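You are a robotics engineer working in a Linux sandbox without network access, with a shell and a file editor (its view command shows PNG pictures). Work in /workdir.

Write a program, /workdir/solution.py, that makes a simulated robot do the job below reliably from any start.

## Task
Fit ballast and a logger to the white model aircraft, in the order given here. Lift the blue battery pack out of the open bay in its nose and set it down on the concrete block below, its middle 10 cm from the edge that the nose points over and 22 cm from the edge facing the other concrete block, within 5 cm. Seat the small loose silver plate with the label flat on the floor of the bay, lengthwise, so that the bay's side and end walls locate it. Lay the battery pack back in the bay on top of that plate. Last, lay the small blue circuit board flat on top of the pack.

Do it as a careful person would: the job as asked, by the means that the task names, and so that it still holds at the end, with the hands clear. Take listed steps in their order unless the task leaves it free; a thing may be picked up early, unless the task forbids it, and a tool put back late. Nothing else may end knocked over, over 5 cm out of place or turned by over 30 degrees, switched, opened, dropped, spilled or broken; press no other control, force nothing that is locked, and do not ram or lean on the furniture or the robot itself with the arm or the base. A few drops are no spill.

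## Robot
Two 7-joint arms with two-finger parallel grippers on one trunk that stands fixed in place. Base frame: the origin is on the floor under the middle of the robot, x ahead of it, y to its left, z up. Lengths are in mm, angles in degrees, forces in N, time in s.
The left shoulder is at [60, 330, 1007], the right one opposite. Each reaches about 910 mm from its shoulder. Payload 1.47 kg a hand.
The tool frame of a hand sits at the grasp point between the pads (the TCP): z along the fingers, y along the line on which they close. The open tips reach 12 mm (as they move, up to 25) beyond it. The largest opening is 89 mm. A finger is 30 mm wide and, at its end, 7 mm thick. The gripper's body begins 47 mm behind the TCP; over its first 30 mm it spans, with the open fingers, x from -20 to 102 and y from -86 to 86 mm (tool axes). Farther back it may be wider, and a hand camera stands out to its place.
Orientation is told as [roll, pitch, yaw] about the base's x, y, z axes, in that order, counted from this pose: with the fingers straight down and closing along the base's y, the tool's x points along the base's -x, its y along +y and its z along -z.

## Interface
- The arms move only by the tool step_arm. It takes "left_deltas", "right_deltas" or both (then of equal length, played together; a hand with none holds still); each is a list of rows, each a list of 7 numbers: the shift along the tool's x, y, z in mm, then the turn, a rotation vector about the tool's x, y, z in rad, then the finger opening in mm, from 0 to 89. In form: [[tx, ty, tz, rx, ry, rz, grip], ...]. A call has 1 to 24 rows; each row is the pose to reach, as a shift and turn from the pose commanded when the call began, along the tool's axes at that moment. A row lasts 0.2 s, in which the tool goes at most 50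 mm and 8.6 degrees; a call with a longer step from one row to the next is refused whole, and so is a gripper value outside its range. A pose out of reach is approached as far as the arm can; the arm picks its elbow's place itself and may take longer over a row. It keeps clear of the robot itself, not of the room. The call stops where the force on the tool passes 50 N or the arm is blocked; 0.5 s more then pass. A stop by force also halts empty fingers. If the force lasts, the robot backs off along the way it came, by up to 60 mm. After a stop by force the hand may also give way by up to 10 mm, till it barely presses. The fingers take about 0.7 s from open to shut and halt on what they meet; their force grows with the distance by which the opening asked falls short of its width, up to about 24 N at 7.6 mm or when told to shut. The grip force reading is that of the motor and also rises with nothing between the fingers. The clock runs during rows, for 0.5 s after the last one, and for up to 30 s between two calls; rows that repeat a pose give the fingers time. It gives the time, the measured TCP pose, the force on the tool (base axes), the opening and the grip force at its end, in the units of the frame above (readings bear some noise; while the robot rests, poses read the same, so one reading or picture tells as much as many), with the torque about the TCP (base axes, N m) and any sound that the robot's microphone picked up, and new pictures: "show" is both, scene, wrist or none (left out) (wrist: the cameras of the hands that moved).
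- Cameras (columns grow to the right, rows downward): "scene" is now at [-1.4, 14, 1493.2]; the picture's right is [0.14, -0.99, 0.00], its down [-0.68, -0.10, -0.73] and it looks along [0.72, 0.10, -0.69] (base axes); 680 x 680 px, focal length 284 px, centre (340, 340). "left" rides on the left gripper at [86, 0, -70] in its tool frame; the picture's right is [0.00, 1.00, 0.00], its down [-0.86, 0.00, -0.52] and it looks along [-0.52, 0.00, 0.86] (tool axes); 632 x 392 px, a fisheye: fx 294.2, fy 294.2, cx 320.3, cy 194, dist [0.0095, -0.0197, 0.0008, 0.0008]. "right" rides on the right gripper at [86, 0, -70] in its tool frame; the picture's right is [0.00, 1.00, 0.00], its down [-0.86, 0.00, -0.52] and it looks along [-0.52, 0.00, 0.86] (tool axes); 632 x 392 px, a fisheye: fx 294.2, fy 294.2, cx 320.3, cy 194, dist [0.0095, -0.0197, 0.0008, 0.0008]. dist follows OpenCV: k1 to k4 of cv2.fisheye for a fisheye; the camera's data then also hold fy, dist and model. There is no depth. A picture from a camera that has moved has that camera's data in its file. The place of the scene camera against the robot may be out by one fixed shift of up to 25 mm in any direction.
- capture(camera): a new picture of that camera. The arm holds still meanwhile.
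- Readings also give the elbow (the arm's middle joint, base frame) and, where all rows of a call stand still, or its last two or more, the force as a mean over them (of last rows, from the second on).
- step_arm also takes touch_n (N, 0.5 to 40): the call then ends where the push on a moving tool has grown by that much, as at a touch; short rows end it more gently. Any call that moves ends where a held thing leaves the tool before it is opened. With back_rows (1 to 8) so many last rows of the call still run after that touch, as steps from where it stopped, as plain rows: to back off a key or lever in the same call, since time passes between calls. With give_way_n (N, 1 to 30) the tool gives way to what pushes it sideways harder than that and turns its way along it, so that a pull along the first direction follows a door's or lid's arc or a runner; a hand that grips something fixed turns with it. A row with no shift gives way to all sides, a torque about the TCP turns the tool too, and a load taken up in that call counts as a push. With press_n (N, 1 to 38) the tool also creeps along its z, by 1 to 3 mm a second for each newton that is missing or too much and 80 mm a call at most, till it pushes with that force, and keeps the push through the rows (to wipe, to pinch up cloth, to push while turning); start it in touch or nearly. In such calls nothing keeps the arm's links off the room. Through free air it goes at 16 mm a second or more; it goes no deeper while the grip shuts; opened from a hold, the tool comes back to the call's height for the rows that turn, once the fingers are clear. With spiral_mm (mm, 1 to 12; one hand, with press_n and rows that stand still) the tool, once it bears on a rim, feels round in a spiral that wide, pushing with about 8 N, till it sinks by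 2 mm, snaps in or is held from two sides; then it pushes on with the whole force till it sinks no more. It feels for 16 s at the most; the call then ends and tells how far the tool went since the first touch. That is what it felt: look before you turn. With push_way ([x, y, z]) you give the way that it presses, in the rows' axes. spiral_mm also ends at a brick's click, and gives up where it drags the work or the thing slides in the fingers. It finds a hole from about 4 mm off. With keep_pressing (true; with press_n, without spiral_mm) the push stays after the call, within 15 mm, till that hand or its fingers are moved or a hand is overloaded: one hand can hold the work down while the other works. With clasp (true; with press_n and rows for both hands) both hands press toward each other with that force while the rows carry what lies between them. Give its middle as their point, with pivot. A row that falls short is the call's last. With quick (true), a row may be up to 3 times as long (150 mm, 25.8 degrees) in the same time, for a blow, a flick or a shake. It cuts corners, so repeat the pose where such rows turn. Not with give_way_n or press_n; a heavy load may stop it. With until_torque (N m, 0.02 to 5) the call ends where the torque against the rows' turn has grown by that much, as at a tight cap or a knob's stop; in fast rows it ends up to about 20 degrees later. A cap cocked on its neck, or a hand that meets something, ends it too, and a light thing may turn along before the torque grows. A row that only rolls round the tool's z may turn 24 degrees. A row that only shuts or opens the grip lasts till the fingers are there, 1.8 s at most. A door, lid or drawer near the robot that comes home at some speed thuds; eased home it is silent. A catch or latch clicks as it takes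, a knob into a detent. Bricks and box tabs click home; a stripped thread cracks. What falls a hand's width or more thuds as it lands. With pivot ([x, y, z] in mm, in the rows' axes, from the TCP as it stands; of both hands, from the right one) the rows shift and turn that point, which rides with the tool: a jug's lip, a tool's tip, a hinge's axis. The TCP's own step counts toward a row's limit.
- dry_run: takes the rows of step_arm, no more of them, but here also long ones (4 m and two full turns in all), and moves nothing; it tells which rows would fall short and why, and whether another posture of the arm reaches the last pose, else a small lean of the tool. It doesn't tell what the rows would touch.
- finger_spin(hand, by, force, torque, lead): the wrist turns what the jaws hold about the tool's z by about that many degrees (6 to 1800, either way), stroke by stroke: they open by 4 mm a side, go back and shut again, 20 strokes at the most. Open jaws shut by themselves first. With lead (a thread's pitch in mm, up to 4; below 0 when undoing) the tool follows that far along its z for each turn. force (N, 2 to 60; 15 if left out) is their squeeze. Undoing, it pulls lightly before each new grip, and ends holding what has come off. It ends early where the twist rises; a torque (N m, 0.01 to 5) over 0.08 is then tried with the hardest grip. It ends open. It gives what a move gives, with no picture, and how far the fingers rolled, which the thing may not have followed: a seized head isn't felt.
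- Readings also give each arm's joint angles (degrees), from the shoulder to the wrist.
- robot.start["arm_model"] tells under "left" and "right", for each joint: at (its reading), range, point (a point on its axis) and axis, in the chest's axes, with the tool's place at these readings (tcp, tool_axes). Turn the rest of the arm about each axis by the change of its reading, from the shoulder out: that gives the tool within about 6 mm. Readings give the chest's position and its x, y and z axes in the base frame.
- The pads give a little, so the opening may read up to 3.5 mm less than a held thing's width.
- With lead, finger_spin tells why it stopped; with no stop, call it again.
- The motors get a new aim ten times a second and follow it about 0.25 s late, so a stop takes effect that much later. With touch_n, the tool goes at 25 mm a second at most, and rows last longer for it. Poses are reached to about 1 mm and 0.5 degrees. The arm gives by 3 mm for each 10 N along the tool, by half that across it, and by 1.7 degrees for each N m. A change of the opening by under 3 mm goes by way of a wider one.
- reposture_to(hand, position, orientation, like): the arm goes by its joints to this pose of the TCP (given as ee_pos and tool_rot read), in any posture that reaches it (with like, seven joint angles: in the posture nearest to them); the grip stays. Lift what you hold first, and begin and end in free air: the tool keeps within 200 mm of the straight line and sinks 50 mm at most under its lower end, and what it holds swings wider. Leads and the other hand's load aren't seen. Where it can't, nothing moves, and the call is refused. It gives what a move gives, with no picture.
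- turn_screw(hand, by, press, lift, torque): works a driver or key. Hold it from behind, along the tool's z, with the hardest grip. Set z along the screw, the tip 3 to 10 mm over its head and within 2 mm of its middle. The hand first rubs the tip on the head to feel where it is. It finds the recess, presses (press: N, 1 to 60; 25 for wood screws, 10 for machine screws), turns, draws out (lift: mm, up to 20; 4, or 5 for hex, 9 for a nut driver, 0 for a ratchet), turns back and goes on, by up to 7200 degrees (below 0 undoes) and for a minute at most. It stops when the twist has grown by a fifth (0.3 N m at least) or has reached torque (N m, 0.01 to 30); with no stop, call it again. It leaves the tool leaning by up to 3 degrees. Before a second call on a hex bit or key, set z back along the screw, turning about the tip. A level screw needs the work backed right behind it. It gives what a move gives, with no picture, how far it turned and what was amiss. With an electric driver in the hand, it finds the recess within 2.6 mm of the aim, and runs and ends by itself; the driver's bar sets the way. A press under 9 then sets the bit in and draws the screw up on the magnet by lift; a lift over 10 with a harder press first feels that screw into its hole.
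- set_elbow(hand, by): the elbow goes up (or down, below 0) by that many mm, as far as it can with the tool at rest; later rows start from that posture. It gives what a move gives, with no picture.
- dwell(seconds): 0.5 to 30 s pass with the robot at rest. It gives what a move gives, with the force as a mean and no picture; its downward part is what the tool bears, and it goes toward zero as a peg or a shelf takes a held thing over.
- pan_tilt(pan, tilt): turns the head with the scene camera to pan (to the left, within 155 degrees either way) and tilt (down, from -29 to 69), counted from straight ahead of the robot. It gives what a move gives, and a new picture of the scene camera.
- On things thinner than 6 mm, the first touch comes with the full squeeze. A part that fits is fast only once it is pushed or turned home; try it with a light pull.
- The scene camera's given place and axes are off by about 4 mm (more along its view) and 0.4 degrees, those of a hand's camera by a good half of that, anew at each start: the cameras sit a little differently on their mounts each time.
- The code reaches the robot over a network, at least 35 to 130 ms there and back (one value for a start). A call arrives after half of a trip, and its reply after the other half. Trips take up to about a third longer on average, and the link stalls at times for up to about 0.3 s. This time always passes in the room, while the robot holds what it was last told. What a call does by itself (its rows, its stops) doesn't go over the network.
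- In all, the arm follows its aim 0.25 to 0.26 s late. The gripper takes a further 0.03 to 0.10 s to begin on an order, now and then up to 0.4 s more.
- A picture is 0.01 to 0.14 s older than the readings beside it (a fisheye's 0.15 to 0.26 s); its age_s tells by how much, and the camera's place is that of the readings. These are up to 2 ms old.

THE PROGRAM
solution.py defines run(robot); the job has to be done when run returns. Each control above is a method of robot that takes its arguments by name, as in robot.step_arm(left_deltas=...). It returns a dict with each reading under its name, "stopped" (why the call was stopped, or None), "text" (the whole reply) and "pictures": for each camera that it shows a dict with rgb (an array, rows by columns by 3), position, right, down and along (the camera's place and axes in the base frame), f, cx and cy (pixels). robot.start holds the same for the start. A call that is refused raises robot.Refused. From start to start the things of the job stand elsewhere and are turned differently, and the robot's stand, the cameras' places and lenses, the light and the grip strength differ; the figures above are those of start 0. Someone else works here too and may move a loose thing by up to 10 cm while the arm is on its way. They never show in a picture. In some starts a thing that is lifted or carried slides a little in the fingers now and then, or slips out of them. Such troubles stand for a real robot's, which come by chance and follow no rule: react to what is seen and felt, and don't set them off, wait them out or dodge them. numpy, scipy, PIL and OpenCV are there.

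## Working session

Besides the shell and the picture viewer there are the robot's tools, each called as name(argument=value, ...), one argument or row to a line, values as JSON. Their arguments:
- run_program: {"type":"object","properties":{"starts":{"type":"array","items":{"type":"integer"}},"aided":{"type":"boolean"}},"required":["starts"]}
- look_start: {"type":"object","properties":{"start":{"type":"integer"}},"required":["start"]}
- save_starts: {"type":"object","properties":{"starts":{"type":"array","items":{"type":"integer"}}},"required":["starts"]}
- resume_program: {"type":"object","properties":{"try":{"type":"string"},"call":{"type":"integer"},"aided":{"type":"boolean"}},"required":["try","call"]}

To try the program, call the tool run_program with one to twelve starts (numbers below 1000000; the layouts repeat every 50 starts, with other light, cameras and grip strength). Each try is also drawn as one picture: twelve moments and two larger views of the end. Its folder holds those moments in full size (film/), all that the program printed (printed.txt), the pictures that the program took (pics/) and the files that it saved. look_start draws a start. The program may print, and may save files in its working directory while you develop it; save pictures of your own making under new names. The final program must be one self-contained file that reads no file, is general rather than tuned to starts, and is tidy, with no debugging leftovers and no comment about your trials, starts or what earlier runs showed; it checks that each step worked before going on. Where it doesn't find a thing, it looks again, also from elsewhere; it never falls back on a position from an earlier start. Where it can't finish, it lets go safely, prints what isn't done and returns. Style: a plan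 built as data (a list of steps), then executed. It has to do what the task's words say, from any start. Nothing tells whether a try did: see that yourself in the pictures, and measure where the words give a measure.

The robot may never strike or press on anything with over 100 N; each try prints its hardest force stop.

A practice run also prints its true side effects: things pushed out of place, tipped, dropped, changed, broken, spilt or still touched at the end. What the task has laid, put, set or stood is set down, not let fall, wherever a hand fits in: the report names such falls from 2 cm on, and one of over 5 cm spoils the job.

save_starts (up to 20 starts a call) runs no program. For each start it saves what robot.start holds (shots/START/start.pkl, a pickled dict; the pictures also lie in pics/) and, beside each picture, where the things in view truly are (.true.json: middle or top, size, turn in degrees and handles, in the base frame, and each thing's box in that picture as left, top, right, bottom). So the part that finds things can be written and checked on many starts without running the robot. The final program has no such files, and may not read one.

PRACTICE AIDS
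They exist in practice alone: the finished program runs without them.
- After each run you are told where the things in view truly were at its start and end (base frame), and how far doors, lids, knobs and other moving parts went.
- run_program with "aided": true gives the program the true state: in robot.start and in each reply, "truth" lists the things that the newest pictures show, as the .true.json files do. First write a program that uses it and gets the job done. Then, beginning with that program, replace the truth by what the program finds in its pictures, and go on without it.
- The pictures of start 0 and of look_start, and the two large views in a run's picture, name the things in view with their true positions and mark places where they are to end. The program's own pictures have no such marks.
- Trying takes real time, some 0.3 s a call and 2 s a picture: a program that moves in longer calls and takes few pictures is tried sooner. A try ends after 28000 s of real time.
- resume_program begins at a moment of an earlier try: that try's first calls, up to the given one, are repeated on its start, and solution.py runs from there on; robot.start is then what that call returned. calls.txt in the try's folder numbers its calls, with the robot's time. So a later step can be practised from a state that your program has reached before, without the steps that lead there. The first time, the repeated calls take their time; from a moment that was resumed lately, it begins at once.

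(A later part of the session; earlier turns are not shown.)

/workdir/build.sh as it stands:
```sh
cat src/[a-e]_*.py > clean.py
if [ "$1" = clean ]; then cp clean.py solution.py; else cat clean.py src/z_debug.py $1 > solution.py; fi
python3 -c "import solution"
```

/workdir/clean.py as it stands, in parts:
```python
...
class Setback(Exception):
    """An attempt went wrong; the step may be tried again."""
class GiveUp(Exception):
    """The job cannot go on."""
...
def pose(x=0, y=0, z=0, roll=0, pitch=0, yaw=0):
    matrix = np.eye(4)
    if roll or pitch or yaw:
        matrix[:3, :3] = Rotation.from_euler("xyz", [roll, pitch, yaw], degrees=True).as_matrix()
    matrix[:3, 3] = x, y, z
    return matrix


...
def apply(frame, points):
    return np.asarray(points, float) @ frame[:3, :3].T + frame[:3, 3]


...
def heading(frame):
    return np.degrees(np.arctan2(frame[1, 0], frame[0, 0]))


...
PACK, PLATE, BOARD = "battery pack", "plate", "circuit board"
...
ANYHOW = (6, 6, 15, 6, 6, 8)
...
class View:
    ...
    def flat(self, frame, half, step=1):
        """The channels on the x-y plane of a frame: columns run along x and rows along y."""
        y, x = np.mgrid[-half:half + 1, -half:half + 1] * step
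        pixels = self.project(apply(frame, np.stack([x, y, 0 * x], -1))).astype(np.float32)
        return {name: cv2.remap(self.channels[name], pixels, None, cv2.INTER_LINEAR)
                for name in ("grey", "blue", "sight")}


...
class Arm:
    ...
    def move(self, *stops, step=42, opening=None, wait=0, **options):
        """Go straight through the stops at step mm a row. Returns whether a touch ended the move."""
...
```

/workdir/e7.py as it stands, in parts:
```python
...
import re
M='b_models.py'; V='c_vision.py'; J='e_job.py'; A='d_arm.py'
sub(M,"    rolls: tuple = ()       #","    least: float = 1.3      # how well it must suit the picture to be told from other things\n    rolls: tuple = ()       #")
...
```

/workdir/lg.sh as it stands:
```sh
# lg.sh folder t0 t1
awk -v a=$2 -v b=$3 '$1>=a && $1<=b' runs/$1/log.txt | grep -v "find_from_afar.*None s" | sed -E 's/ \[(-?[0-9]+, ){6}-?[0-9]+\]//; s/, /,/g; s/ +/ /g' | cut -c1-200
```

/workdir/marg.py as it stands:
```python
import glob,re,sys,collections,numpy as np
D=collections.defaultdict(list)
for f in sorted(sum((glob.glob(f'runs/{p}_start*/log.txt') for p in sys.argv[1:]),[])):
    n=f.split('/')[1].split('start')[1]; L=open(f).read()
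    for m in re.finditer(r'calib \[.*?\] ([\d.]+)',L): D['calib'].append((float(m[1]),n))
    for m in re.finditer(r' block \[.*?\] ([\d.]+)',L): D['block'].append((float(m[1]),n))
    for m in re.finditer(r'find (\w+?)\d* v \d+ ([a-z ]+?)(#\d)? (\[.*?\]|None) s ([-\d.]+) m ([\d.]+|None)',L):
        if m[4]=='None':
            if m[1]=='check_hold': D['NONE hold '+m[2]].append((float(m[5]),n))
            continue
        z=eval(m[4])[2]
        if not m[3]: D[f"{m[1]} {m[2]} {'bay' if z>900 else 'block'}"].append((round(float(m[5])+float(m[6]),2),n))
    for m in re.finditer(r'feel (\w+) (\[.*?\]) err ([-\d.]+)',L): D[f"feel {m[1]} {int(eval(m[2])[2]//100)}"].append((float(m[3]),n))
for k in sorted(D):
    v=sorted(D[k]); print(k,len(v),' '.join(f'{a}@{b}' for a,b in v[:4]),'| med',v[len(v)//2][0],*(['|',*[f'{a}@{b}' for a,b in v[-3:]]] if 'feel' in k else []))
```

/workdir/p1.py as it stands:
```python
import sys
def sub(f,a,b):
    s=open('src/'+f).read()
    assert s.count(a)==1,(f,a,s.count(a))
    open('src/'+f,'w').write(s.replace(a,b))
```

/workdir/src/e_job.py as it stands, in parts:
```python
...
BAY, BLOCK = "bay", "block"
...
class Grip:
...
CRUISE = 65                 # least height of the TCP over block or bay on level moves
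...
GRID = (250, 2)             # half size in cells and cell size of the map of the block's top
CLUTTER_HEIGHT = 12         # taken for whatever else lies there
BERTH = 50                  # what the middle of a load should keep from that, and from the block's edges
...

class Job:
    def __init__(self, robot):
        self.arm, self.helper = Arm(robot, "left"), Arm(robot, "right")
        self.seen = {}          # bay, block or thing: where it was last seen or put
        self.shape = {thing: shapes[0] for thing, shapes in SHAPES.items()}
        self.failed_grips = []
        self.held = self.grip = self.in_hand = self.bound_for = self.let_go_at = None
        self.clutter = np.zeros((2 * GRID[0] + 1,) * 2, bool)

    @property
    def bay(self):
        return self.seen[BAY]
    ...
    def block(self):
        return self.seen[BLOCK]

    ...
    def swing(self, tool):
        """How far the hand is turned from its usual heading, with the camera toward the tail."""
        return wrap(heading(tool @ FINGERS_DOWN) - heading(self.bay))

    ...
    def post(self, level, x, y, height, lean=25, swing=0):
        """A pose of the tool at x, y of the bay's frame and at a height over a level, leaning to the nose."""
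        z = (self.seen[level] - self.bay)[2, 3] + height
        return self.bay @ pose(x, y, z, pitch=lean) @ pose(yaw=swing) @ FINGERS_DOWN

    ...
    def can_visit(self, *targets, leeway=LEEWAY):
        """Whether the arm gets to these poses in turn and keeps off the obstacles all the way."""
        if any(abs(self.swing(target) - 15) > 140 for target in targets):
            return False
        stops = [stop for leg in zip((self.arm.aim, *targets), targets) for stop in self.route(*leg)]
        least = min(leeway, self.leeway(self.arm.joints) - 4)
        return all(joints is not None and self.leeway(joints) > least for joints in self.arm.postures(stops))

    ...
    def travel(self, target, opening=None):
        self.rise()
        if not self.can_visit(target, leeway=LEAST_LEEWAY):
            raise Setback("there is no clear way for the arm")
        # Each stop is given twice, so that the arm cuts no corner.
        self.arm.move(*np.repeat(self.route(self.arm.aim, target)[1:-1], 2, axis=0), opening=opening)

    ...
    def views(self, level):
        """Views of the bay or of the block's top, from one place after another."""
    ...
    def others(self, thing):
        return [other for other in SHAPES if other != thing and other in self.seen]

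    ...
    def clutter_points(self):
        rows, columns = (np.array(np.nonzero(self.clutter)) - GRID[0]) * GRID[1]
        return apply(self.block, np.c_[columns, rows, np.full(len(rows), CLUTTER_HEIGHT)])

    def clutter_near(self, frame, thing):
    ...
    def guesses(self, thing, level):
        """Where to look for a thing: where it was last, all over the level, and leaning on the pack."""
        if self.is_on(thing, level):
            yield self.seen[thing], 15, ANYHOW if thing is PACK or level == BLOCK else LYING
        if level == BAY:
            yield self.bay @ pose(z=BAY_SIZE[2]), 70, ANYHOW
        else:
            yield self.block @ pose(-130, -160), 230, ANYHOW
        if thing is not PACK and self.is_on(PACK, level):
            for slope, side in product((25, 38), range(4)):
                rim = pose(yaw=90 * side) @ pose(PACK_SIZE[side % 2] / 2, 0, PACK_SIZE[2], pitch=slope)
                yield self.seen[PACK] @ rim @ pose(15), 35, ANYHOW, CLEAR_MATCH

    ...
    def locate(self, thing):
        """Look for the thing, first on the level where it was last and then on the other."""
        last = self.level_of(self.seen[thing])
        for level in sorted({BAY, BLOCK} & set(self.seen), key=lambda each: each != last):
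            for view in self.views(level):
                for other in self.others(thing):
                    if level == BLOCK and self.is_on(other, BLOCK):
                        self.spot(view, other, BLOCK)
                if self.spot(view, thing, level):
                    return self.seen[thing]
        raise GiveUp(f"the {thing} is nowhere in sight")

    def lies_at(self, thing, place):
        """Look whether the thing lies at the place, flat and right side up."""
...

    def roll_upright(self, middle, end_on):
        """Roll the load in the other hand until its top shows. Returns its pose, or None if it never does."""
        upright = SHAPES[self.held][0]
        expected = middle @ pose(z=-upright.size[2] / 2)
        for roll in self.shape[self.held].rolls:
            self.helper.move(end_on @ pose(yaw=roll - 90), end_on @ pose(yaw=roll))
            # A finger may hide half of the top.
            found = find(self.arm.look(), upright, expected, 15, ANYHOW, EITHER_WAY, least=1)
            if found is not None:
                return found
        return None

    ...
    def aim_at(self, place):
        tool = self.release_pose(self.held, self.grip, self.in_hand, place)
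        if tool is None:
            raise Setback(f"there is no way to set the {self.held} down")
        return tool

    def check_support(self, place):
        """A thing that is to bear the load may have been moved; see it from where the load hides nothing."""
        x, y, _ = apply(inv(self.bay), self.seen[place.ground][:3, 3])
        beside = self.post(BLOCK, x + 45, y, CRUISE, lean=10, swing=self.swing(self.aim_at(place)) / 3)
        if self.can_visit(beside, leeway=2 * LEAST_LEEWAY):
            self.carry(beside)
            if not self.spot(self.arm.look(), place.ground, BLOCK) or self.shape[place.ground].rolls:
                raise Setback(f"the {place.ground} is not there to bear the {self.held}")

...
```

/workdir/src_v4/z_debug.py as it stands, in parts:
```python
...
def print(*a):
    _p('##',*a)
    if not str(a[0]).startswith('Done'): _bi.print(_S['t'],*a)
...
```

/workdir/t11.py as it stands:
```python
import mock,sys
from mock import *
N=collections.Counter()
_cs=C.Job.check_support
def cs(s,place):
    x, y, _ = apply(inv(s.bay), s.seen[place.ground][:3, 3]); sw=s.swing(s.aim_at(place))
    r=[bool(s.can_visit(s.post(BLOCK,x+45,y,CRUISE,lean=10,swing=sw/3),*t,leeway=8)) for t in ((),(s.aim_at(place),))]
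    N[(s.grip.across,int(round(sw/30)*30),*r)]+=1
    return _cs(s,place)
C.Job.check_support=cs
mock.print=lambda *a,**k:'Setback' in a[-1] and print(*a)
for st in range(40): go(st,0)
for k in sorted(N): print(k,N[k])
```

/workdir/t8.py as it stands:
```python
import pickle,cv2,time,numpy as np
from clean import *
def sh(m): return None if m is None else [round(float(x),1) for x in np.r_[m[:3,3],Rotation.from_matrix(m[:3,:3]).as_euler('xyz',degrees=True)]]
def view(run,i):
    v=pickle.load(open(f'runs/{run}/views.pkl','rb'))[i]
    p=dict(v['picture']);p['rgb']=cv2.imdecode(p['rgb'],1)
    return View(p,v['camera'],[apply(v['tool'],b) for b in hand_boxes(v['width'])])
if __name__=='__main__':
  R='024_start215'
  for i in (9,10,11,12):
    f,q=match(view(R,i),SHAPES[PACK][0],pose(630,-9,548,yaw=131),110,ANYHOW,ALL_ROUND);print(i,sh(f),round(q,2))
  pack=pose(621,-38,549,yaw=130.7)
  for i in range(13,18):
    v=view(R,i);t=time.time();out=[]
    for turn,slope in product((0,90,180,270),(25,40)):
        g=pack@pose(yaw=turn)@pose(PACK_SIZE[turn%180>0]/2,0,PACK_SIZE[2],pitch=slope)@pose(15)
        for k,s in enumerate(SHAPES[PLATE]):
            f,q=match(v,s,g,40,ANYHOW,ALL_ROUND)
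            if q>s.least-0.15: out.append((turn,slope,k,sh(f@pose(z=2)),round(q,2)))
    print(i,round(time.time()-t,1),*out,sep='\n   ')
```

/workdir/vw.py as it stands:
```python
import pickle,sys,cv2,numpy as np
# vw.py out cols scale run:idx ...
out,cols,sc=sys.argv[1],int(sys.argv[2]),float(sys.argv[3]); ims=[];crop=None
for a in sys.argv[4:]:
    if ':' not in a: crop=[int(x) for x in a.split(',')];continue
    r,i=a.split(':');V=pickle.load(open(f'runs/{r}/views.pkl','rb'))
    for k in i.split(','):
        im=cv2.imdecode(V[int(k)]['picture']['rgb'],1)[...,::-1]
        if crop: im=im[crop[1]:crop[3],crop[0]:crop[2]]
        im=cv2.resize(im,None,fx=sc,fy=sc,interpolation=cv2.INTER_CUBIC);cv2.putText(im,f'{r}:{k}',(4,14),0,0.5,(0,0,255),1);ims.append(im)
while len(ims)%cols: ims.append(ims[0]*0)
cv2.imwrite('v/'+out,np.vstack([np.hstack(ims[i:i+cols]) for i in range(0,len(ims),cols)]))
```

```bash
cd /workdir && sh lg.sh 027_start222 235 262 | grep -v "locate35" | cut -c1-160; grep -h "find locate230" runs/027_start222/log.txt | tail -5 | cut -c1-120; python3 marg.py 027 | grep check_supp; N=$(grep -h "find locate230" runs/027_start222/log.txt | tail -5 | awk '{print $5}' | head -4 | tr '\n' ',' | sed 's/,$//'); python3 vw.py a.png 2 1.1 027_start222:$N
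```

```text
 237.5 . 120 l [534.0,-5.9,614.7] [0.0,0.1,126.5] w 53.9 0.0 F [0.2,-0.1,-0.1] 
 238.5 . 121 l [533.7,-6.3,614.8] [0.0,0.2,126.5] w 53.9 0.0 F [0.1,-0.1,-0.2] PIC 
 238.5 find hover15 v 29 circuit board [533.1,-6.6,552.6,0.2,0.0,-53.4] s 0.84 m 1.0
 240.1 . 122 l [533.0,-6.9,588.1] [0.0,0.2,126.5] w 53.9 0.1 F [-0.1,-0.2,-0.4] 
 243.2 . 123 l [533.7,-6.0,572.1] [-0.1,-0.1,126.8] w 53.9 0.0 F [0.5,-0.5,0.0] T stopped in row 12 (left hand): touch
 243.2 feel pick_up [533.1,-6.5,571.2,180.0,0.0,-53.4] err 0.9 xy [0.6,0.5]
 244.1 . 124 l [532.6,-7.4,573.3] [-0.2,-0.1,126.8] w 53.9 0.0 F [0.4,-0.5,0.3] 
 246.0 . 125 l [533.1,-7.3,574.5] [0.0,0.0,126.7] w 40.3 28.0 F [0.3,0.8,2.6] 
 247.6 . 126 l [532.2,-8.2,614.6] [-0.1,0.0,126.7] w 40.3 27.7 F [0.5,-0.1,-0.4] 
 252.2 . 127 l [590.3,24.5,1057.5] [0.1,15.4,146.1] w 0.4 20.1 F [1.6,2.9,0.1] stopped in row 20 (left hand): the held thing left the tool heard: thud
 252.2 ## Setback: the load slipped out of the fingers
 255.8 . 128 l [485.7,-20.2,739.0] [-0.1,25.2,145.2] w 88.9 0.1 F [-0.2,0.6,-0.1] 
 256.8 . 129 l [486.1,-20.4,739.2] [-0.1,25.2,145.2] w 88.9 0.0 F [0.6,0.9,-0.1] PIC 
 256.8 find locate15 v 30 circuit board None s 0.12 m None [0.12,0.2]
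 256.8 find locate230 v 30 circuit board None s 0.43 m None [0.43,0.47]
 260.9 . 130 l [486.3,-71.8,661.0] [-0.2,9.8,145.7] w 88.9 0.0 F [-0.8,0.5,0.3] 
 262.0 . 131 l [486.0,-71.8,660.9] [-0.1,9.8,145.7] w 88.9 0.1 F [0.9,-0.1,-0.5] PIC 
 262.0 find locate15 v 31 circuit board None s 0.13 m None [0.13,0.21]
 262.0 find locate230 v 31 circuit board None s 0.4 m None [0.4,0.41]
 256.8 find locate230 v 30 circuit board None s 0.43 m None [0.43, 0.47]
 262.0 find locate230 v 31 circuit board None s 0.4 m None [0.4, 0.41]
 267.1 find locate230 v 32 circuit board None s 0.42 m None [0.42, 0.43]
 272.4 find locate230 v 33 circuit board None s 0.46 m None [0.46, 0.48]
 279.2 find locate230 v 34 circuit board None s 0.44 m None [0.44, 0.48]
check_support battery pack block 14 1.43@227 1.43@234 1.44@226 1.47@221 | med 1.54
```

View /workdir/v/a.png

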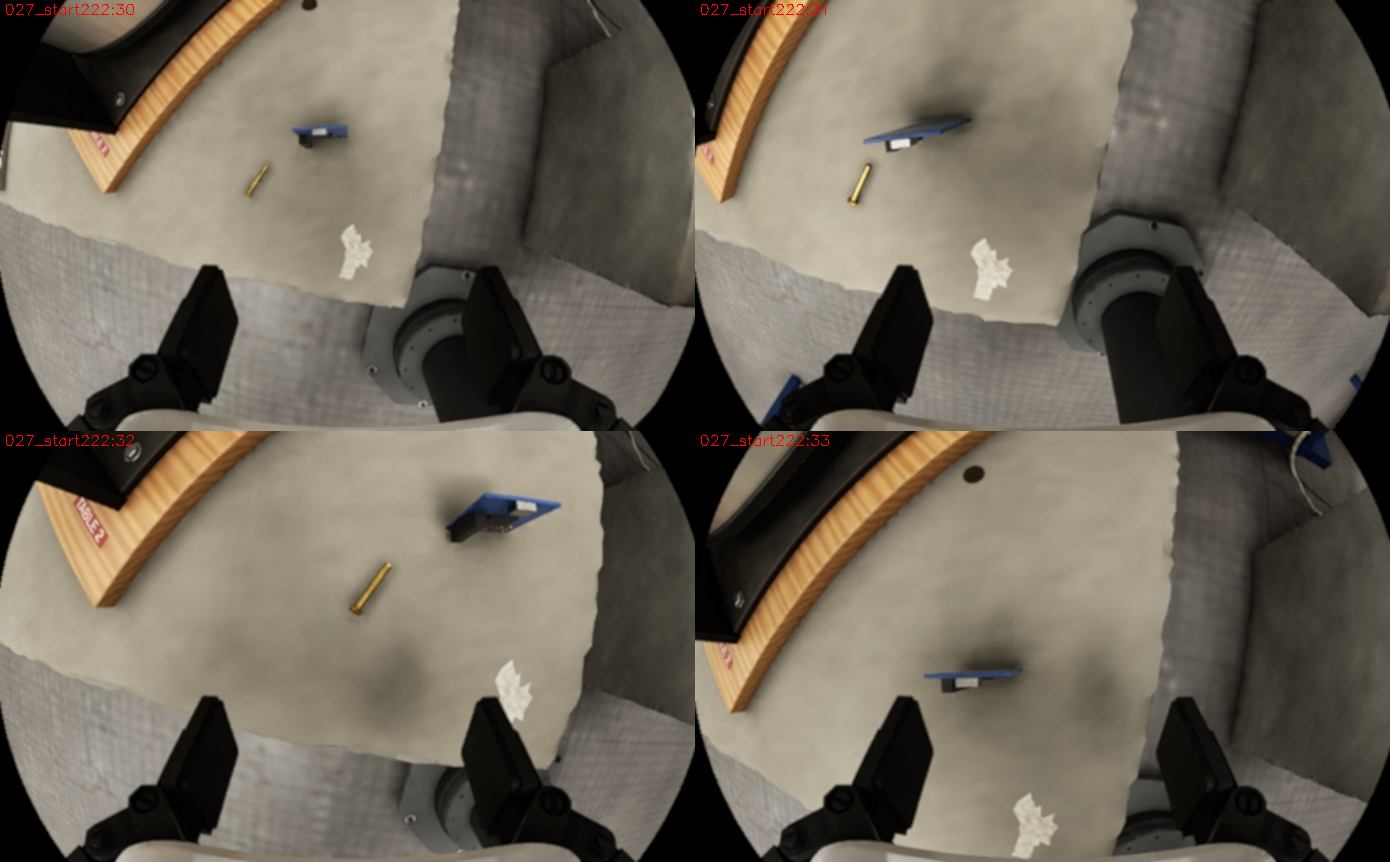

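```bash
cd /workdir && cat > t12.py <<'EOF'
import re
from t8 import *
R='027_start222'
b=eval(re.search(r'block (\[.*?\])',open(f'runs/{R}/log.txt').read()).group(1)); b[2]=549; block=pose(*b)
V=[view(R,i) for i in range(30,35)]
ims=[]
for h in (15,30):
    plane=block@pose(z=h)
    ms=[cv2.dilate(np.uint8((m['blue']>0.13)&(m['sight']==1)),np.ones((3,3))) for m in (v.flat(plane,*GRID) for v in V)]
    votes=sum(ms)
    for k in (3,4,5):
        cells=np.argwhere(votes>=k)[:,::-1]
        if len(cells)>2:
            p=(cells-GRID[0])*GRID[1]; c=p.mean(0); u,s,vt=np.linalg.svd(p-c,full_matrices=False)
            print(h,k,len(p),apply(block,[*c,0]).round(),(heading(block)+np.degrees(np.arctan2(vt[1,1],vt[1,0]))).round(),(s/np.sqrt(len(p))).round(1))
    ims.append(cv2.resize(np.uint8(votes*50)[120:270,120:270],None,fx=2.6133,fy=2.6133,interpolation=0))
import os
n=[re.search(r'check_support15 v (\d+)',open(f'runs/027_start{s}/log.txt').read())[1] for s in (227,234)]
os.system(f'python3 vw.py b.png 2 0.62 027_start227:{n[0]} 027_start234:{n[1]}')
a=cv2.cvtColor(np.hstack(ims),8); c=cv2.imread('v/b.png'); c=cv2.resize(c,(a.shape[1],c.shape[0]))
cv2.imwrite('v/a.png',np.vstack([a,c]))
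EOF
python3 t12.py
```

```text
15 3 128 [572. -53. 549.] 154.0 [13.   4.4]
15 4 32 [567. -55. 549.] 145.0 [12.6  1.8]
15 5 10 [562. -62. 549.] 149.0 [9.4 1.5]
30 3 143 [571. -50. 549.] 150.0 [13.2  4. ]
30 4 67 [569. -51. 549.] 147.0 [13.1  2.3]
30 5 38 [566. -54. 549.] 148.0 [12.1  1.8]
```

View /workdir/v/a.png

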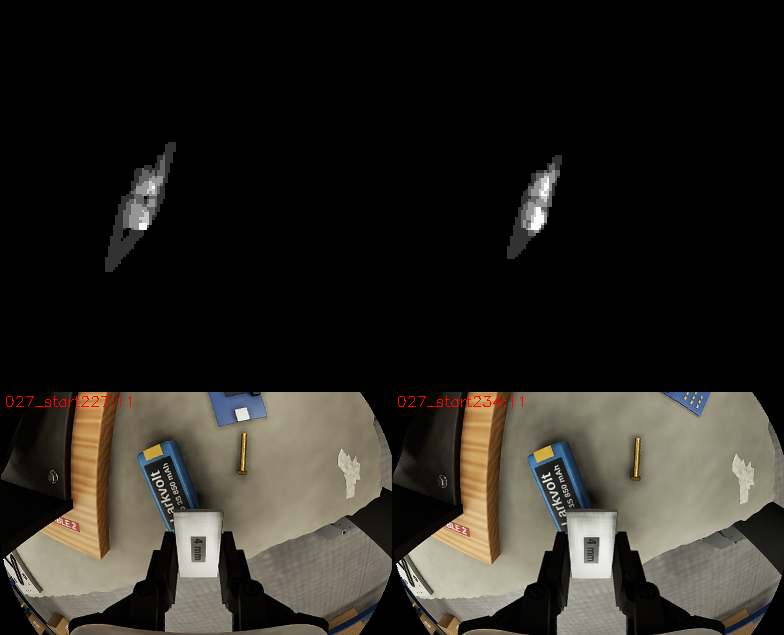

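```bash
cd /workdir && cat > e1.py <<'EOF'
from p1 import sub
sub('e_job.py','''        beside = self.post(BLOCK, x + 45, y, CRUISE, lean=10, swing=self.swing(self.aim_at(place)) / 3)
''','''        beside = self.post(BLOCK, x + 50, y, CRUISE, lean=0, swing=self.swing(self.aim_at(place)) / 3)
''')
sub('e_job.py','''        rows, columns = (np.array(np.nonzero(self.clutter)) - GRID[0]) * GRID[1]
        return apply(self.block, np.c_[columns, rows, np.full(len(rows), CLUTTER_HEIGHT)])
''','''        return apply(self.block @ pose(z=CLUTTER_HEIGHT), cell_points(self.clutter))
''')
sub('e_job.py','''

class Job:
''','''

def cell_points(marks):
    """The marked cells of a map, as points on its plane."""
    rows, columns = (np.array(np.nonzero(marks)) - GRID[0]) * GRID[1]
    return np.c_[columns, rows, 0 * rows]


class Job:
''')
sub('e_job.py','''            yield self.block @ pose(-130, -160), 230, ANYHOW
''','''            yield self.block @ pose(*WORK_AREA[0]), WORK_AREA[1], ANYHOW
''')
sub('e_job.py','''CLUTTER_HEIGHT = 12 ''','''WORK_AREA = ((-130, -160, 0), 230)      # middle and radius of the part of it where things are looked for
UPRIGHT_HEIGHT = 30         # what a thing there reaches only if it stands on its edge
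CLUTTER_HEIGHT = 12 ''')
sub('e_job.py','''            for view in self.views(level):
                for other in self.others(thing):
''','''            views = []
            for view in self.views(level):
                views.append(view)
                for other in self.others(thing):
''')
sub('e_job.py','''                    return self.seen[thing]
        raise GiveUp(''','''                    return self.seen[thing]
            if level == BLOCK and thing is not PLATE and self.tip_over(thing, views):
                raise Setback(f"the {thing} stood on its edge")
        raise GiveUp(''')
sub('e_job.py','''    def roll_upright(self''','''    def standing_blue(self, thing, views):
        """Points of the block's top over which most views show something blue that is no other known thing."""
        maps = [view.flat(self.block @ pose(z=UPRIGHT_HEIGHT), *GRID) for view in views]
        votes = sum(cv2.dilate(np.uint8(each["blue"] * each["sight"] > 0.13), np.ones((3, 3))) for each in maps)
        points = cell_points(votes >= max(len(views) - 2, 2))
        points = points[(points[:, :2].max(axis=1) < 0) & (norm(points - WORK_AREA[0], axis=1) < WORK_AREA[1])]
        points = apply(self.block, points)
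        for other in self.others(thing):
            points = points[norm(points - self.seen[other][:3, 3], axis=1) > 50]
        return points

    def tip_over(self, thing, views):
        """Ease over a blue thing that has landed on its edge, away from the rim. Returns whether one stood."""
        points = self.standing_blue(thing, views) if views else []
        if len(points) < 15:
            return False
        middle = points.mean(axis=0)
        thin_way = np.r_[np.linalg.svd((points - middle)[:, :2])[2][1], 0]
        push = thin_way * np.sign(thin_way @ (apply(self.block, WORK_AREA[0]) - middle))
        for lean in (0, 15, 30):
            fingers = pose(yaw=heading(self.bay)) @ Grip(0, lean, 0, 0, 0, UPRIGHT_HEIGHT).tool
            start, end = (pose(*middle + distance * push) @ fingers for distance in (-50, 10))
            if self.can_visit(start, end):
                self.travel(start, opening=0)
                self.arm.move(start, step=8)
                self.arm.move(end, step=4, touch_n=6)
                return True
        return False

    def roll_upright(self''')
EOF
python3 e1.py; sh build.sh; awk 'length>115{print FILENAME": "FNR": "length}' src/[a-e]_*.py; sed -i 's/x+45,y,CRUISE,lean=10/x+50,y,CRUISE,lean=0/' t11.py; OMP_NUM_THREADS=1 python3 t11.py
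```

```text
(False, -30, True, True) 23
(True, -120, True, True) 16
(True, 60, True, True) 1
```

save_starts(
  starts=[222],
)

```text
shots/222: start.pkl, pics/000_scene.true.json, pics/000_right.true.json, pics/000_left.true.json
```

```bash
cd /workdir && python3 rs.py 027_start222 7 8
```

```text
(no output)
```

resume_program(
  try="027_start222",
  call=128,
  aided=true,
)

```text
start 222: the program ran to its end; ended at 415 s after 69 calls; force stops 0; side effects: logger board was dropped, not set down; picture: runs/029_start222/film.png
truly, at the start (base frame, mm): battery pack middle [628.0, 109.0, 1005.0], turned -124.0 degrees; concrete block top top [573.0, 21.0, 550.0], turned -135.0 degrees; shim middle [508.0, -41.0, 552.0], turned 137.0 degrees; aircraft battery bay top [628.0, 109.0, 994.0], turned -124.0 degrees; circuit board middle [532.0, -8.0, 554.0], turned -55.0 degrees; aircraft propeller middle [509.0, 198.0, 976.0], turned to -0.0 degrees (shut 0.0, open 360.0); right wing middle [599.0, -360.0, 979.0], turned to 0.0 degrees (shut -5.0, open 5.0)
truly, at the end (base frame, mm): battery pack middle [627.0, 109.0, 1009.0], turned -124.0 degrees; concrete block top top [573.0, 21.0, 550.0], turned -135.0 degrees; aircraft battery bay top [628.0, 109.0, 994.0], turned -124.0 degrees; circuit board middle [625.0, 109.0, 1025.0], turned -34.0 degrees; aircraft propeller middle [509.0, 198.0, 976.0], turned to -0.0 degrees (shut 0.0, open 360.0); right wing middle [599.0, -360.0, 979.0], turned to 0.0 degrees (shut -5.0, open 5.0); right aileron middle [490.0, -657.0, 966.0], turned to -0.1 degrees (shut -20.0, open 20.0)
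truly, parts that move: aircraft propeller turns from 0 (shut) to 360 (open) degrees: -0 at the start, -0 to -0 on the way, -0 at the end; right wing turns from -5 (shut) to 5 (open) degrees: 0 at the start, 0 to 0 on the way, 0 at the end; right aileron turns from -20 (shut) to 20 (open) degrees: -0 at the start, -0.1 to -0 on the way, -0.1 at the end; model aircraft slides from -6 (shut) to 6 (open) mm: -0 at the start, -0.2 to -0 on the way, -0.1 at the end; blue cooling blower speed dial turns from 0 (shut) to 100 (open) degrees: 0 at the start, 0 to 0 on the way, 0 at the end
292.8 Setback: the circuit board stood on its edge
316.9 Setback: the load slipped out of the fingers
341.1 Setback: the load slipped out of the fingers
```

```bash
cd /workdir && sh lg.sh 029_start222 284 420 | grep -v "locate35" | sed 's/true.*ERR/ERR/' | cut -c1-150; cat runs/029_start222/printed.txt | tail -5
```

```text
 288.2 . 13 l [614.6,-72.6,612.7] [0.2,0.0,146.0] w 0.0 20.7 F [0.5,-0.2,-0.2] 
 289.2 . 14 l [614.3,-72.5,603.0] [0.2,0.1,145.9] w 0.0 20.7 F [0.3,0.2,0.4] 
 292.8 . 15 l [562.7,-43.2,603.2] [-0.1,-0.1,145.8] w 0.0 20.5 F [0.1,-0.1,0.7] T 
 292.8 ## Setback: the circuit board stood on its edge
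 293.6 . 16 l [562.0,-43.0,614.2] [-0.1,-0.2,145.9] w 0.0 20.8 F [-0.2,0.5,-0.4] 
 296.0 . 17 l [488.1,-13.0,737.2] [0.1,25.0,145.7] w 88.9 0.2 F [0.0,-0.5,0.3] 
 297.0 . 18 l [488.1,-13.2,736.9] [0.1,25.0,145.7] w 88.9 0.0 F [-0.3,0.4,0.4] PIC 
 297.0 find locate15 v 5 circuit board None s 0.15 m None true [595.0,-66.0,554.0] -32.0 0 [0.15,0.2]
 297.0 find locate230 v 5 circuit board [596.9,-66.7,549.7,-0.2,1.3,148.3] s 0.87 m 1.0 ERR [ 1.9 -0.7 -4.3]
 297.0 Grip(turn=0,lean=0,shift=0,width=40,gap=7,tips=0.0,over=2) ['ON_PACK']
 302.2 . 19 l [597.9,-68.6,615.3] [0.0,0.1,148.1] w 53.8 0.2 F [-0.3,-0.6,0.0] 
 303.2 . 20 l [597.9,-68.5,615.3] [0.0,0.2,148.2] w 53.8 0.1 F [0.7,-0.6,-0.1] PIC 
 303.2 find hover15 v 6 circuit board [595.0,-65.9,552.8,-0.2,-0.1,148.2] s 0.85 m 1.0 ERR [ 0. 0.1 -1.2]
 304.9 . 21 l [594.2,-65.1,587.5] [0.0,0.1,148.2] w 53.8 0.0 F [0.5,-0.6,-0.4] 
 308.1 . 22 l [595.5,-65.9,572.2] [0.0,0.0,148.2] w 53.8 0.1 F [0.3,0.8,-0.5] T stopped in row 13 (left hand): touch
 308.1 feel pick_up [595.0,-65.9,571.0,180.0,0.0,-31.8] err 1.2 xy [0.5,-0.0]
 308.9 . 23 l [595.2,-65.4,573.5] [0.0,0.1,148.2] w 53.8 0.1 F [0.9,0.6,0.1] 
 310.6 . 24 l [595.1,-65.3,574.4] [0.1,0.1,148.2] w 39.9 28.1 F [-0.3,0.3,2.3] 
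 312.0 . 25 l [595.1,-66.1,613.5] [0.0,0.1,148.2] w 39.9 27.3 F [-0.3,0.9,0.2] 
 316.9 . 26 l [616.5,78.6,1058.2] [-0.3,5.5,145.9] w 0.0 23.0 F [1.0,3.3,-0.4] stopped in row 22 (left hand): the held thing left the tool heard: thud
 316.9 ## Setback: the load slipped out of the fingers
 320.9 . 27 l [488.1,-16.2,738.2] [0.1,25.3,145.6] w 88.8 0.1 F [0.5,0.6,-0.2] 
 321.9 . 28 l [488.1,-16.3,738.2] [0.1,25.3,145.5] w 88.8 0.2 F [-0.4,-0.4,-0.1] PIC 
 321.9 find locate15 v 7 circuit board None s 0.04 m None true [470.0,-54.0,554.0] -55.0 180 [0.04,0.03]
 321.9 find locate230 v 7 circuit board#1 [470.8,-54.3,555.0,2.9,-0.4,124.8] s 0.82 m 1.0 ERR [ 0.8 -0.3 1. ] [1.61,1.82]
 321.9 Grip(turn=0,lean=10,shift=-7,width=40,gap=7,tips=0.0,over=2) ['HANDY_SPOT']
 326.8 . 29 l [471.8,-58.5,617.6] [0.0,9.9,124.6] w 53.5 0.0 F [0.1,-0.3,-0.5] 
 327.8 . 30 l [471.6,-58.7,617.6] [0.0,9.9,124.6] w 53.5 0.0 F [0.3,-0.1,-0.4] PIC 
 327.8 find hover15 v 8 circuit board#1 [469.8,-54.2,554.2,0.2,-0.2,124.9] s 0.9 m 1.0 ERR [-0.2 -0.2 0.2] [1.66,1.9]
 329.5 . 31 l [471.0,-58.1,590.2] [0.0,9.9,124.6] w 53.5 0.0 F [0.2,-0.4,-0.6] 
 332.9 . 32 l [470.8,-55.9,574.6] [0.0,9.9,125.1] w 53.5 0.2 F [0.0,0.1,0.6] T stopped in row 14 (left hand): touch
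 332.9 feel pick_up [471.4,-56.5,574.5,180.0,-10.0,-55.1] err 0.1 xy [-0.6,0.6]
 333.7 . 33 l [472.6,-57.1,575.3] [0.0,9.9,125.1] w 53.5 0.0 F [0.3,-0.1,-0.3] 
 335.4 . 34 l [472.6,-57.7,576.5] [0.1,10.5,124.9] w 40.5 27.8 F [-0.9,0.3,3.1] 
 336.8 . 35 l [473.1,-55.7,614.3] [0.0,10.4,124.9] w 40.5 27.4 F [0.3,0.7,-0.9] 
 341.1 . 36 l [562.4,-38.9,1126.3] [22.4,12.0,-151.1] w 0.0 21.5 F [-0.9,0.4,0.6] stopped in row 19 (left hand): the held thing left the tool heard: t
 341.1 ## Setback: the load slipped out of the fingers
 345.5 . 37 l [488.8,-11.4,739.4] [-0.4,25.1,145.8] w 88.3 0.1 F [-0.3,0.3,0.1] 
 346.5 . 38 l [489.2,-11.6,739.7] [-0.3,25.1,145.8] w 88.3 0.1 F [0.3,-0.3,0.2] PIC 
 346.5 find locate15 v 9 circuit board None s 0.17 m None true [516.0,-21.0,554.0] 47.0 180 [0.17,0.06]
 346.5 find locate230 v 9 circuit board#1 [516.4,-21.9,553.9,0.0,-0.9,46.9] s 0.92 m 1.0 ERR [ 0.4 -0.9 -0.1] [1.65,1.92]
 346.5 Grip(turn=180,lean=10,shift=-7,width=40,gap=7,tips=0.0,over=2) ['HANDY_SPOT']
 353.2 . 39 l [518.3,-20.3,615.0] [-0.1,10.2,-133.2] w 54.4 0.1 F [0.5,-0.7,0.7] 
 354.2 . 40 l [518.3,-20.3,614.9] [-0.1,10.1,-133.2] w 54.4 0.1 F [-0.5,-0.2,0.5] PIC 
 354.2 find hover15 v 10 circuit board#1 [515.8,-21.5,553.6,0.1,0.5,46.9] s 0.94 m 1.0 ERR [-0.2 -0.5 -0.4] [1.66,1.94]
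 355.9 . 41 l [517.2,-18.8,590.9] [-0.1,10.1,-133.3] w 54.4 0.1 F [0.0,0.3,0.5] 
 359.3 . 42 l [518.8,-20.5,574.5] [-0.1,10.1,-133.2] w 54.4 0.0 F [-1.0,-0.1,0.7] T stopped in row 14 (left hand): touch
 359.3 feel pick_up [517.7,-19.5,574.6,180.0,-10.0,46.9] err -0.1 xy [1.1,-1.0]
 360.1 . 43 l [517.2,-17.9,574.4] [0.2,9.8,-132.8] w 54.4 0.2 F [0.1,0.2,0.4] 
 361.3 . 44 l [517.1,-18.7,576.5] [0.1,9.8,-132.9] w 39.8 27.4 F [0.3,-2.2,3.0] 
 362.7 . 45 l [516.6,-17.9,613.7] [0.1,9.8,-132.9] w 39.8 27.7 F [-0.6,0.0,-0.2] 
 368.1 . 46 l [562.2,-40.1,1133.6] [28.3,1.4,-129.7] w 39.8 27.9 F [-0.7,-0.5,-1.1] 
 370.1 . 47 l [563.1,-39.1,1132.4] [28.1,-21.7,-89.8] w 39.8 28.3 F [-0.3,-0.1,-0.5] 
 371.1 . 48 l [563.1,-39.0,1132.2] [28.1,-21.6,-89.8] w 39.8 28.1 F [0.5,0.1,-0.1] PIC 
 371.1 find check_hold v 11 circuit board#1 [574.8,-55.5,1115.2,-29.5,27.9,86.5] s 0.58 m 0.86 ERR [ 0.8 -1.5 -0.8] [1.43,1.44,1.44]
 374.3 . 49 r [569.1,-150.9,1166.8] [42.9,50.3,-43.0] w 64.0 0.0 F [-0.2,-0.2,0.3] 
 376.7 . 50 r [572.5,-86.0,1132.2] [43.0,50.3,-42.9] w 64.0 0.0 F [-0.2,-0.6,-0.5] 
 378.1 . 51 r [572.7,-86.1,1132.4] [43.1,50.3,-42.9] w 40.1 27.3 F [-0.3,0.0,0.4] 
 379.7 . 52 l [563.1,-39.0,1132.2] [28.1,-21.6,-89.8] w 72.2 0.1 F [0.8,-0.1,-0.4] 
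 381.3 . 53 l [537.8,-20.7,1177.5] [28.1,-21.6,-89.8] w 72.2 0.0 F [0.8,-0.6,-0.4] 
 386.7 . 54 r [572.8,-88.9,1131.5] [-42.6,-50.4,136.4] w 40.1 27.5 F [0.0,-0.4,0.4] 
 387.7 . 55 l [538.0,-20.6,1177.3] [28.1,-21.6,-89.8] w 72.2 0.0 F [-0.1,-0.4,0.2] PIC 
 387.7 find roll_upright v 12 circuit board [575.2,-57.8,1113.5,34.1,-28.2,-93.2] s 0.6 m 0.94 ERR [ 0.2 0.2 -1.5]
 390.4 . 56 l [566.4,-45.7,1121.8] [34.0,-28.1,-92.8] w 72.2 0.0 F [-0.5,0.1,-0.1] 
 391.8 . 57 l [567.5,-44.7,1122.0] [34.2,-28.2,-93.0] w 40.4 27.9 F [1.8,-1.2,0.9] 
 393.1 . 58 r [573.3,-89.2,1132.2] [-42.5,-50.3,136.3] w 55.6 0.0 F [-0.5,0.4,0.5] 
 394.9 . 59 r [568.1,-168.9,1175.1] [-42.5,-50.3,136.3] w 55.6 0.1 F [0.2,0.0,0.5] 
 399.8 . 60 r [279.5,-420.5,1279.8] [0.0,0.0,0.0] w 55.6 0.1 F [-0.4,-0.7,0.6] 
 404.1 . 61 l [633.0,106.3,1056.8] [0.2,0.0,145.7] w 40.4 27.2 F [0.1,-1.3,-0.1] 
 405.1 . 62 l [632.8,105.8,1057.1] [0.2,0.1,145.7] w 40.4 27.5 F [-0.1,0.2,-0.9] PIC 
 405.1 find check_hold v 13 circuit board [626.9,110.4,1039.9,-0.6,-0.9,146.0] s 0.77 m 0.85 ERR [-0.1 0.4 -2.1]
 406.3 . 63 l [632.2,106.0,1049.2] [0.6,1.1,145.7] w 40.4 27.6 F [0.5,0.2,-0.3] 
 408.5 . 64 l [631.4,105.6,1041.4] [0.7,1.1,145.7] w 40.4 28.1 F [0.0,0.2,0.5] T stopped in row 8 (left hand): touch
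 408.5 feel set_down [632.2,106.2,1040.4,179.2,-1.0,-34.5] err 1.0 xy [-0.8,-0.6]
 409.7 . 65 l [631.3,105.6,1041.5] [0.7,1.1,145.2] w 44.0 0.0 F [-0.4,-0.5,-0.4] 
 410.7 . 66 l [630.3,106.0,1057.3] [0.7,1.2,145.2] w 44.0 0.0 F [-0.2,0.0,0.9] 
 412.0 . 67 l [608.2,125.0,1067.5] [0.1,14.8,145.9] w 89.1 0.1 F [-1.0,0.0,0.0] 
 413.0 . 68 l [608.3,124.8,1067.6] [0.1,14.8,145.9] w 89.1 0.1 F [0.8,0.7,-0.5] PIC 
 413.0 find locate15 v 14 circuit board [623.3,110.0,1022.1,0.0,0.0,146.1] s 0.74 m 0.73 ERR [-1.7 1. -2.9]
 413.0 ## Done lay the circuit board on the pack
 415.3 . 69 l [438.5,20.2,1143.3] [0.4,25.0,145.8] w 89.1 0.1 F [-0.2,-1.3,-0.5] 
 415.3 ## Done get the hand clear
292.8 Setback: the circuit board stood on its edge
316.9 Setback: the load slipped out of the fingers
341.1 Setback: the load slipped out of the fingers
```

```bash
cd /workdir && python3 rs.py 027_start222 7 7 && echo "ATTEMPTS=1" >> solution.py; cat slips.sh; for p in 023 024 027; do sh slips.sh $p | cut -c1-150; done
```

```text
for f in runs/$1_start*/log.txt; do grep -B2 "Setback: the load slipped" $f | grep " \. " | sed -E "s|^ *([0-9.]+) +\. ([0-9]+) l? ?(\[[^]]*\]) (\[[^]]*\]) (w [0-9.]+).*\] +(PIC)?(.*)|\1 #\2 \3 \5 \7|" | sed 's/(left hand): the held thing left the tool//; s/, /,/g' | paste - - | sed "s|^|$(echo $f | cut -d/ -f2) |" | cut -c1-150; done
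023_start153 150.5 #80 [599.7,-63.8,614.3] w 30.1 	152.9 #81 [580.9,32.0,615.6] w 0.2 stopped in row 10 
023_start160 77.8 #39 [554.6,-101.6,574.9] w 30.0 	79.4 #40 [554.1,-101.4,615.1] w 0.0 
023_start160 96.0 #49 [555.9,-100.9,615.3] w 29.9 	97.9 #50 [598.8,-76.6,614.9] w 0.0 stopped in row 7 
023_start160 273.9 #133 [654.1,31.3,615.0] w 29.9 	276.0 #134 [685.7,-82.8,613.9] w 0.0 stopped in row 6 
023_start164 78.8 #40 [500.8,-62.3,615.6] w 29.9 	81.3 #41 [554.7,10.7,616.1] w 0.0 stopped in row 10 
023_start164 100.8 #50 [545.1,-0.5,615.2] w 29.9 	103.7 #51 [601.7,57.4,615.0] w 0.0 stopped in row 9 
023_start164 124.1 #60 [602.0,58.5,571.2] w 59.9 	126.1 #61 [601.6,58.2,614.6] w 0.2 stopped in row 4 
023_start164 143.5 #70 [600.8,68.5,616.7] w 60.0 	146.3 #71 [653.1,34.6,614.0] w 0.0 stopped in row 9 
023_start164 218.4 #107 [655.1,35.4,616.0] w 30.0 	220.8 #108 [684.2,-83.8,616.2] w 0.0 stopped in row 6 
023_start164 269.0 #133 [569.4,-56.4,615.6] w 14.3 	270.1 #134 [576.0,-60.9,614.4] w 0.0 stopped in row 3 
023_start181 77.9 #40 [564.2,104.8,614.9] w 30.2 	79.9 #41 [617.2,67.7,615.9] w 0.0 stopped in row 7 
024_start153 108.5 #56 [578.7,31.9,616.2] w 59.5 	111.2 #57 [614.0,-79.9,613.4] w 0.0 stopped in row 6 
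024_start153 231.4 #116 [578.0,32.8,616.0] w 59.3 	234.1 #117 [615.3,-79.3,613.4] w 0.2 stopped in row 6 
024_start181 41.1 #20 [628.5,108.5,1027.3] w 30.2 	42.9 #21 [627.9,108.9,1059.0] w 0.0 
024_start181 89.7 #48 [511.2,20.5,575.2] w 29.8 	91.2 #49 [510.9,21.7,614.3] w 0.0 
024_start181 188.1 #102 [619.6,63.3,580.2] w 30.0 	189.5 #103 [619.2,63.6,615.7] w 0.0 
024_start200 81.6 #40 [489.1,-44.5,573.6] w 60.0 	83.0 #41 [489.7,-44.1,591.3] w 0.0 stopped in row 4 
024_start200 182.9 #95 [581.8,29.6,616.1] w 30.1 	184.7 #96 [614.1,-84.8,616.3] w 0.0 
024_start200 244.3 #125 [511.2,-104.0,614.6] w 40.1 	246.7 #126 [529.1,-77.7,643.0] w 0.0 stopped in row 9 
024_start209 176.8 #92 [614.8,65.1,616.4] w 30.0 	179.4 #93 [651.7,-48.5,613.8] w 0.0 stopped in row 6 
024_start211 103.8 #55 [582.8,36.5,583.7] w 59.4 	105.9 #56 [583.2,35.9,615.5] w 0.0 stopped in row 3 
024_start211 172.5 #92 [597.0,-77.8,616.0] w 30.3 	176.5 #93 [549.2,-34.4,1060.2] w 0.1 stopped in row 18  heard: thud
024_start216 42.2 #21 [556.5,108.6,1059.7] w 30.2 	47.0 #22 [579.8,-27.9,613.0] w 0.0 
024_start216 110.5 #53 [415.9,-37.5,575.3] w 30.3 	112.1 #54 [415.0,-37.8,615.4] w 0.0 
024_start216 208.1 #105 [548.0,67.5,581.4] w 30.3 	209.4 #106 [546.7,67.6,614.1] w 0.0 
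024_start216 263.0 #135 [477.0,-66.7,615.6] w 40.2 	265.9 #136 [493.9,-42.0,723.3] w 0.2 stopped in row 11 
027_start222 47.0 #22 [652.0,-28.4,611.8] w 30.1 	49.0 #23 [618.9,61.9,613.1] w 0.1 stopped in row 6 
027_start222 82.2 #36 [646.3,-3.2,612.6] w 27.4 	83.3 #37 [646.2,-3.5,612.4] w 0.1 stopped in row 3 
027_start222 247.6 #126 [532.2,-8.2,614.6] w 40.3 	252.2 #127 [590.3,24.5,1057.5] w 0.4 stopped in row 20  heard: thud
027_start224 76.7 #39 [448.4,49.9,575.4] w 30.1 	79.0 #40 [448.9,50.0,614.6] w 0.1 stopped in row 4 
027_start226 108.5 #58 [582.6,29.1,615.8] w 58.8 	109.6 #59 [582.7,30.1,615.0] w 0.0 stopped in row 3 
027_start227 78.9 #43 [552.2,122.9,616.0] w 0.0 stopped in row 6 	181.9 #97 [581.0,103.0,615.6] w 7.4 
027_start227 182.9 #98 [580.9,103.0,615.2] w 0.0 stopped in row 2 	252.1 #132 [566.2,-16.4,614.5] w 40.0 
027_start227 255.4 #133 [527.4,-2.3,985.6] w 0.0 stopped in row 14 	
027_start229 76.5 #39 [474.6,22.0,614.4] w 29.9 	78.6 #40 [537.1,65.8,614.0] w 0.0 stopped in row 8 
027_start229 99.5 #49 [541.0,53.3,571.2] w 60.0 	101.8 #50 [541.8,53.2,614.8] w 0.0 stopped in row 4 
027_start229 147.1 #76 [618.7,65.1,616.6] w 59.8 	149.8 #77 [648.9,-47.2,615.5] w 0.0 stopped in row 6 
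027_start229 205.1 #105 [617.2,65.4,583.8] w 59.8 	207.5 #106 [616.6,65.3,615.2] w 0.0 stopped in row 3 
027_start229 222.4 #114 [613.7,64.1,584.4] w 59.8 	224.7 #115 [613.1,65.4,614.9] w 0.0 stopped in row 3 
027_start232 164.0 #86 [632.5,24.8,616.1] w 30.3 	167.7 #87 [562.2,30.3,1050.7] w 0.2 stopped in row 16  heard: thud
```

resume_program(
  try="027_start222",
  call=128,
  aided=true,
)

```text
start 222: the program ran to its end; ended at 292 s after 15 calls; force stops 0; side effects: none; picture: runs/030_start222/film.png
truly, at the start (base frame, mm): battery pack middle [628.0, 109.0, 1005.0], turned -124.0 degrees; concrete block top top [573.0, 21.0, 550.0], turned -135.0 degrees; shim middle [508.0, -41.0, 552.0], turned 137.0 degrees; aircraft battery bay top [628.0, 109.0, 994.0], turned -124.0 degrees; circuit board middle [532.0, -8.0, 554.0], turned -55.0 degrees; aircraft propeller middle [509.0, 198.0, 976.0], turned to -0.0 degrees (shut 0.0, open 360.0); right wing middle [599.0, -360.0, 979.0], turned to 0.0 degrees (shut -5.0, open 5.0)
truly, at the end (base frame, mm): battery pack middle [627.0, 109.0, 1009.0], turned -124.0 degrees; concrete block top top [573.0, 21.0, 550.0], turned -135.0 degrees; aircraft battery bay top [628.0, 109.0, 994.0], turned -124.0 degrees; circuit board middle [595.0, -66.0, 554.0], turned -32.0 degrees; size five bolt middle [574.0, 24.0, 553.0], turned -70.0 degrees; blue blower air hose middle [810.0, -189.0, 610.0]; blue cooling blower speed dial middle [692.0, -316.0, 585.0], turned to 0.0 degrees (shut 0.0, open 100.0); blue cooling blower middle [762.0, -306.0, 589.0], turned -111.0 degrees; right wing middle [599.0, -360.0, 979.0], turned to 0.0 degrees (shut -5.0, open 5.0); right aileron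 middle [490.0, -657.0, 966.0], turned to -0.1 degrees (shut -20.0, open 20.0); aircraft propeller middle [509.0, 198.0, 976.0], turned to -0.0 degrees (shut 0.0, open 360.0)
truly, parts that move: aircraft propeller turns from 0 (shut) to 360 (open) degrees: -0 at the start, -0 to -0 on the way, -0 at the end; right wing turns from -5 (shut) to 5 (open) degrees: 0 at the start, 0 to 0 on the way, 0 at the end; blue cooling blower speed dial turns from 0 (shut) to 100 (open) degrees: 0 at the start, 0 to 0 on the way, 0 at the end; right aileron turns from -20 (shut) to 20 (open) degrees: -0.1 at the start, -0.1 to -0.1 on the way, -0.1 at the end
292.3 Setback: the circuit board stood on its edge
292.3 Not done lay the circuit board on the pack
```

```bash
cd /workdir && python3 rs.py 027_start222 7 8; cat > t13.py <<'EOF'
import glob,re,sys,collections
tot=collections.Counter()
for f in sorted(sum((glob.glob(f'runs/{p}_start*/log.txt') for p in sys.argv[1:]),[])):
    L=open(f).read().split('\n'); out=[]; cur=None
    for i,l in enumerate(L):
        m=re.search(r'find hover\d+ v \d+ (\w)(\w)',l)
        if m: th={'ba':'K','pl':'p','ci':'B'}[m[1]+m[2]]
        m=re.search(r'tips=([-\d.]+)',l)
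        if m: tips=float(m[1])
        if 'feel pick_up' in l: cur='P' if th=='p' and tips<-5 else th; out.append(cur)
        if 'load slipped' in l:
            z=re.search(r'\[[-\d.]+, [-\d.]+, ([\d.]+)\]',L[i-1]); out[-1]+=f'!{float(z[1])-550:.0f}'
    if any('!' in o for o in out):
        for o in out: tot[o[0],'!' in o]+=1
        if any(o.startswith('B!') for o in out): print(f.split('/')[1],*out)
print(sorted(tot.items()))
EOF
python3 t13.py 017 020 021 022 023 024 027
```

```text
021_start100 K p!65 p P K!64 K!65 K B!455 B
021_start76 K p P K B!180 B!458 B
022_start109 K!512 K p!66 P K!474 K B!302 B
024_start200 K p!41 p P K!66 K B!93 B
024_start216 K!63 K p!65 p P K!64 K B!173 B
027_start222 K!63 K!62 K p P K B!508
027_start227 K p!66 P P K!65 K B!436 B
[(('B', False), 24), (('B', True), 8), (('K', False), 55), (('K', True), 28), (('P', False), 29), (('P', True), 9), (('p', False), 33), (('p', True), 23)]
```

resume_program(
  try="027_start222",
  call=128,
  aided=true,
)

```text
start 222: the program ran to its end; ended at 327 s after 34 calls; force stops 0; side effects: none; picture: runs/031_start222/film.png
truly, at the start (base frame, mm): battery pack middle [628.0, 109.0, 1005.0], turned -124.0 degrees; concrete block top top [573.0, 21.0, 550.0], turned -135.0 degrees; shim middle [508.0, -41.0, 552.0], turned 137.0 degrees; aircraft battery bay top [628.0, 109.0, 994.0], turned -124.0 degrees; circuit board middle [532.0, -8.0, 554.0], turned -55.0 degrees; aircraft propeller middle [509.0, 198.0, 976.0], turned to -0.0 degrees (shut 0.0, open 360.0); right wing middle [599.0, -360.0, 979.0], turned to 0.0 degrees (shut -5.0, open 5.0)
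truly, at the end (base frame, mm): battery pack middle [627.0, 109.0, 1009.0], turned -124.0 degrees; concrete block top top [573.0, 21.0, 550.0], turned -135.0 degrees; aircraft battery bay top [628.0, 109.0, 994.0], turned -124.0 degrees; circuit board middle [625.0, 109.0, 1025.0], turned -35.0 degrees; aircraft propeller middle [509.0, 198.0, 976.0], turned to -0.0 degrees (shut 0.0, open 360.0); right wing middle [599.0, -360.0, 979.0], turned to 0.0 degrees (shut -5.0, open 5.0); right aileron middle [490.0, -657.0, 966.0], turned to -0.1 degrees (shut -20.0, open 20.0)
truly, parts that move: aircraft propeller turns from 0 (shut) to 360 (open) degrees: -0 at the start, -0 to -0 on the way, -0 at the end; right wing turns from -5 (shut) to 5 (open) degrees: 0 at the start, 0 to 0 on the way, 0 at the end; blue cooling blower speed dial turns from 0 (shut) to 100 (open) degrees: 0 at the start, 0 to 0 on the way, 0 at the end; right aileron turns from -20 (shut) to 20 (open) degrees: -0.1 at the start, -0.1 to -0.1 on the way, -0.1 at the end; model aircraft slides from -6 (shut) to 6 (open) mm: -0.1 at the start, -0.1 to -0.1 on the way, -0.1 at the end
292.4 Setback: the circuit board stood on its edge
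```

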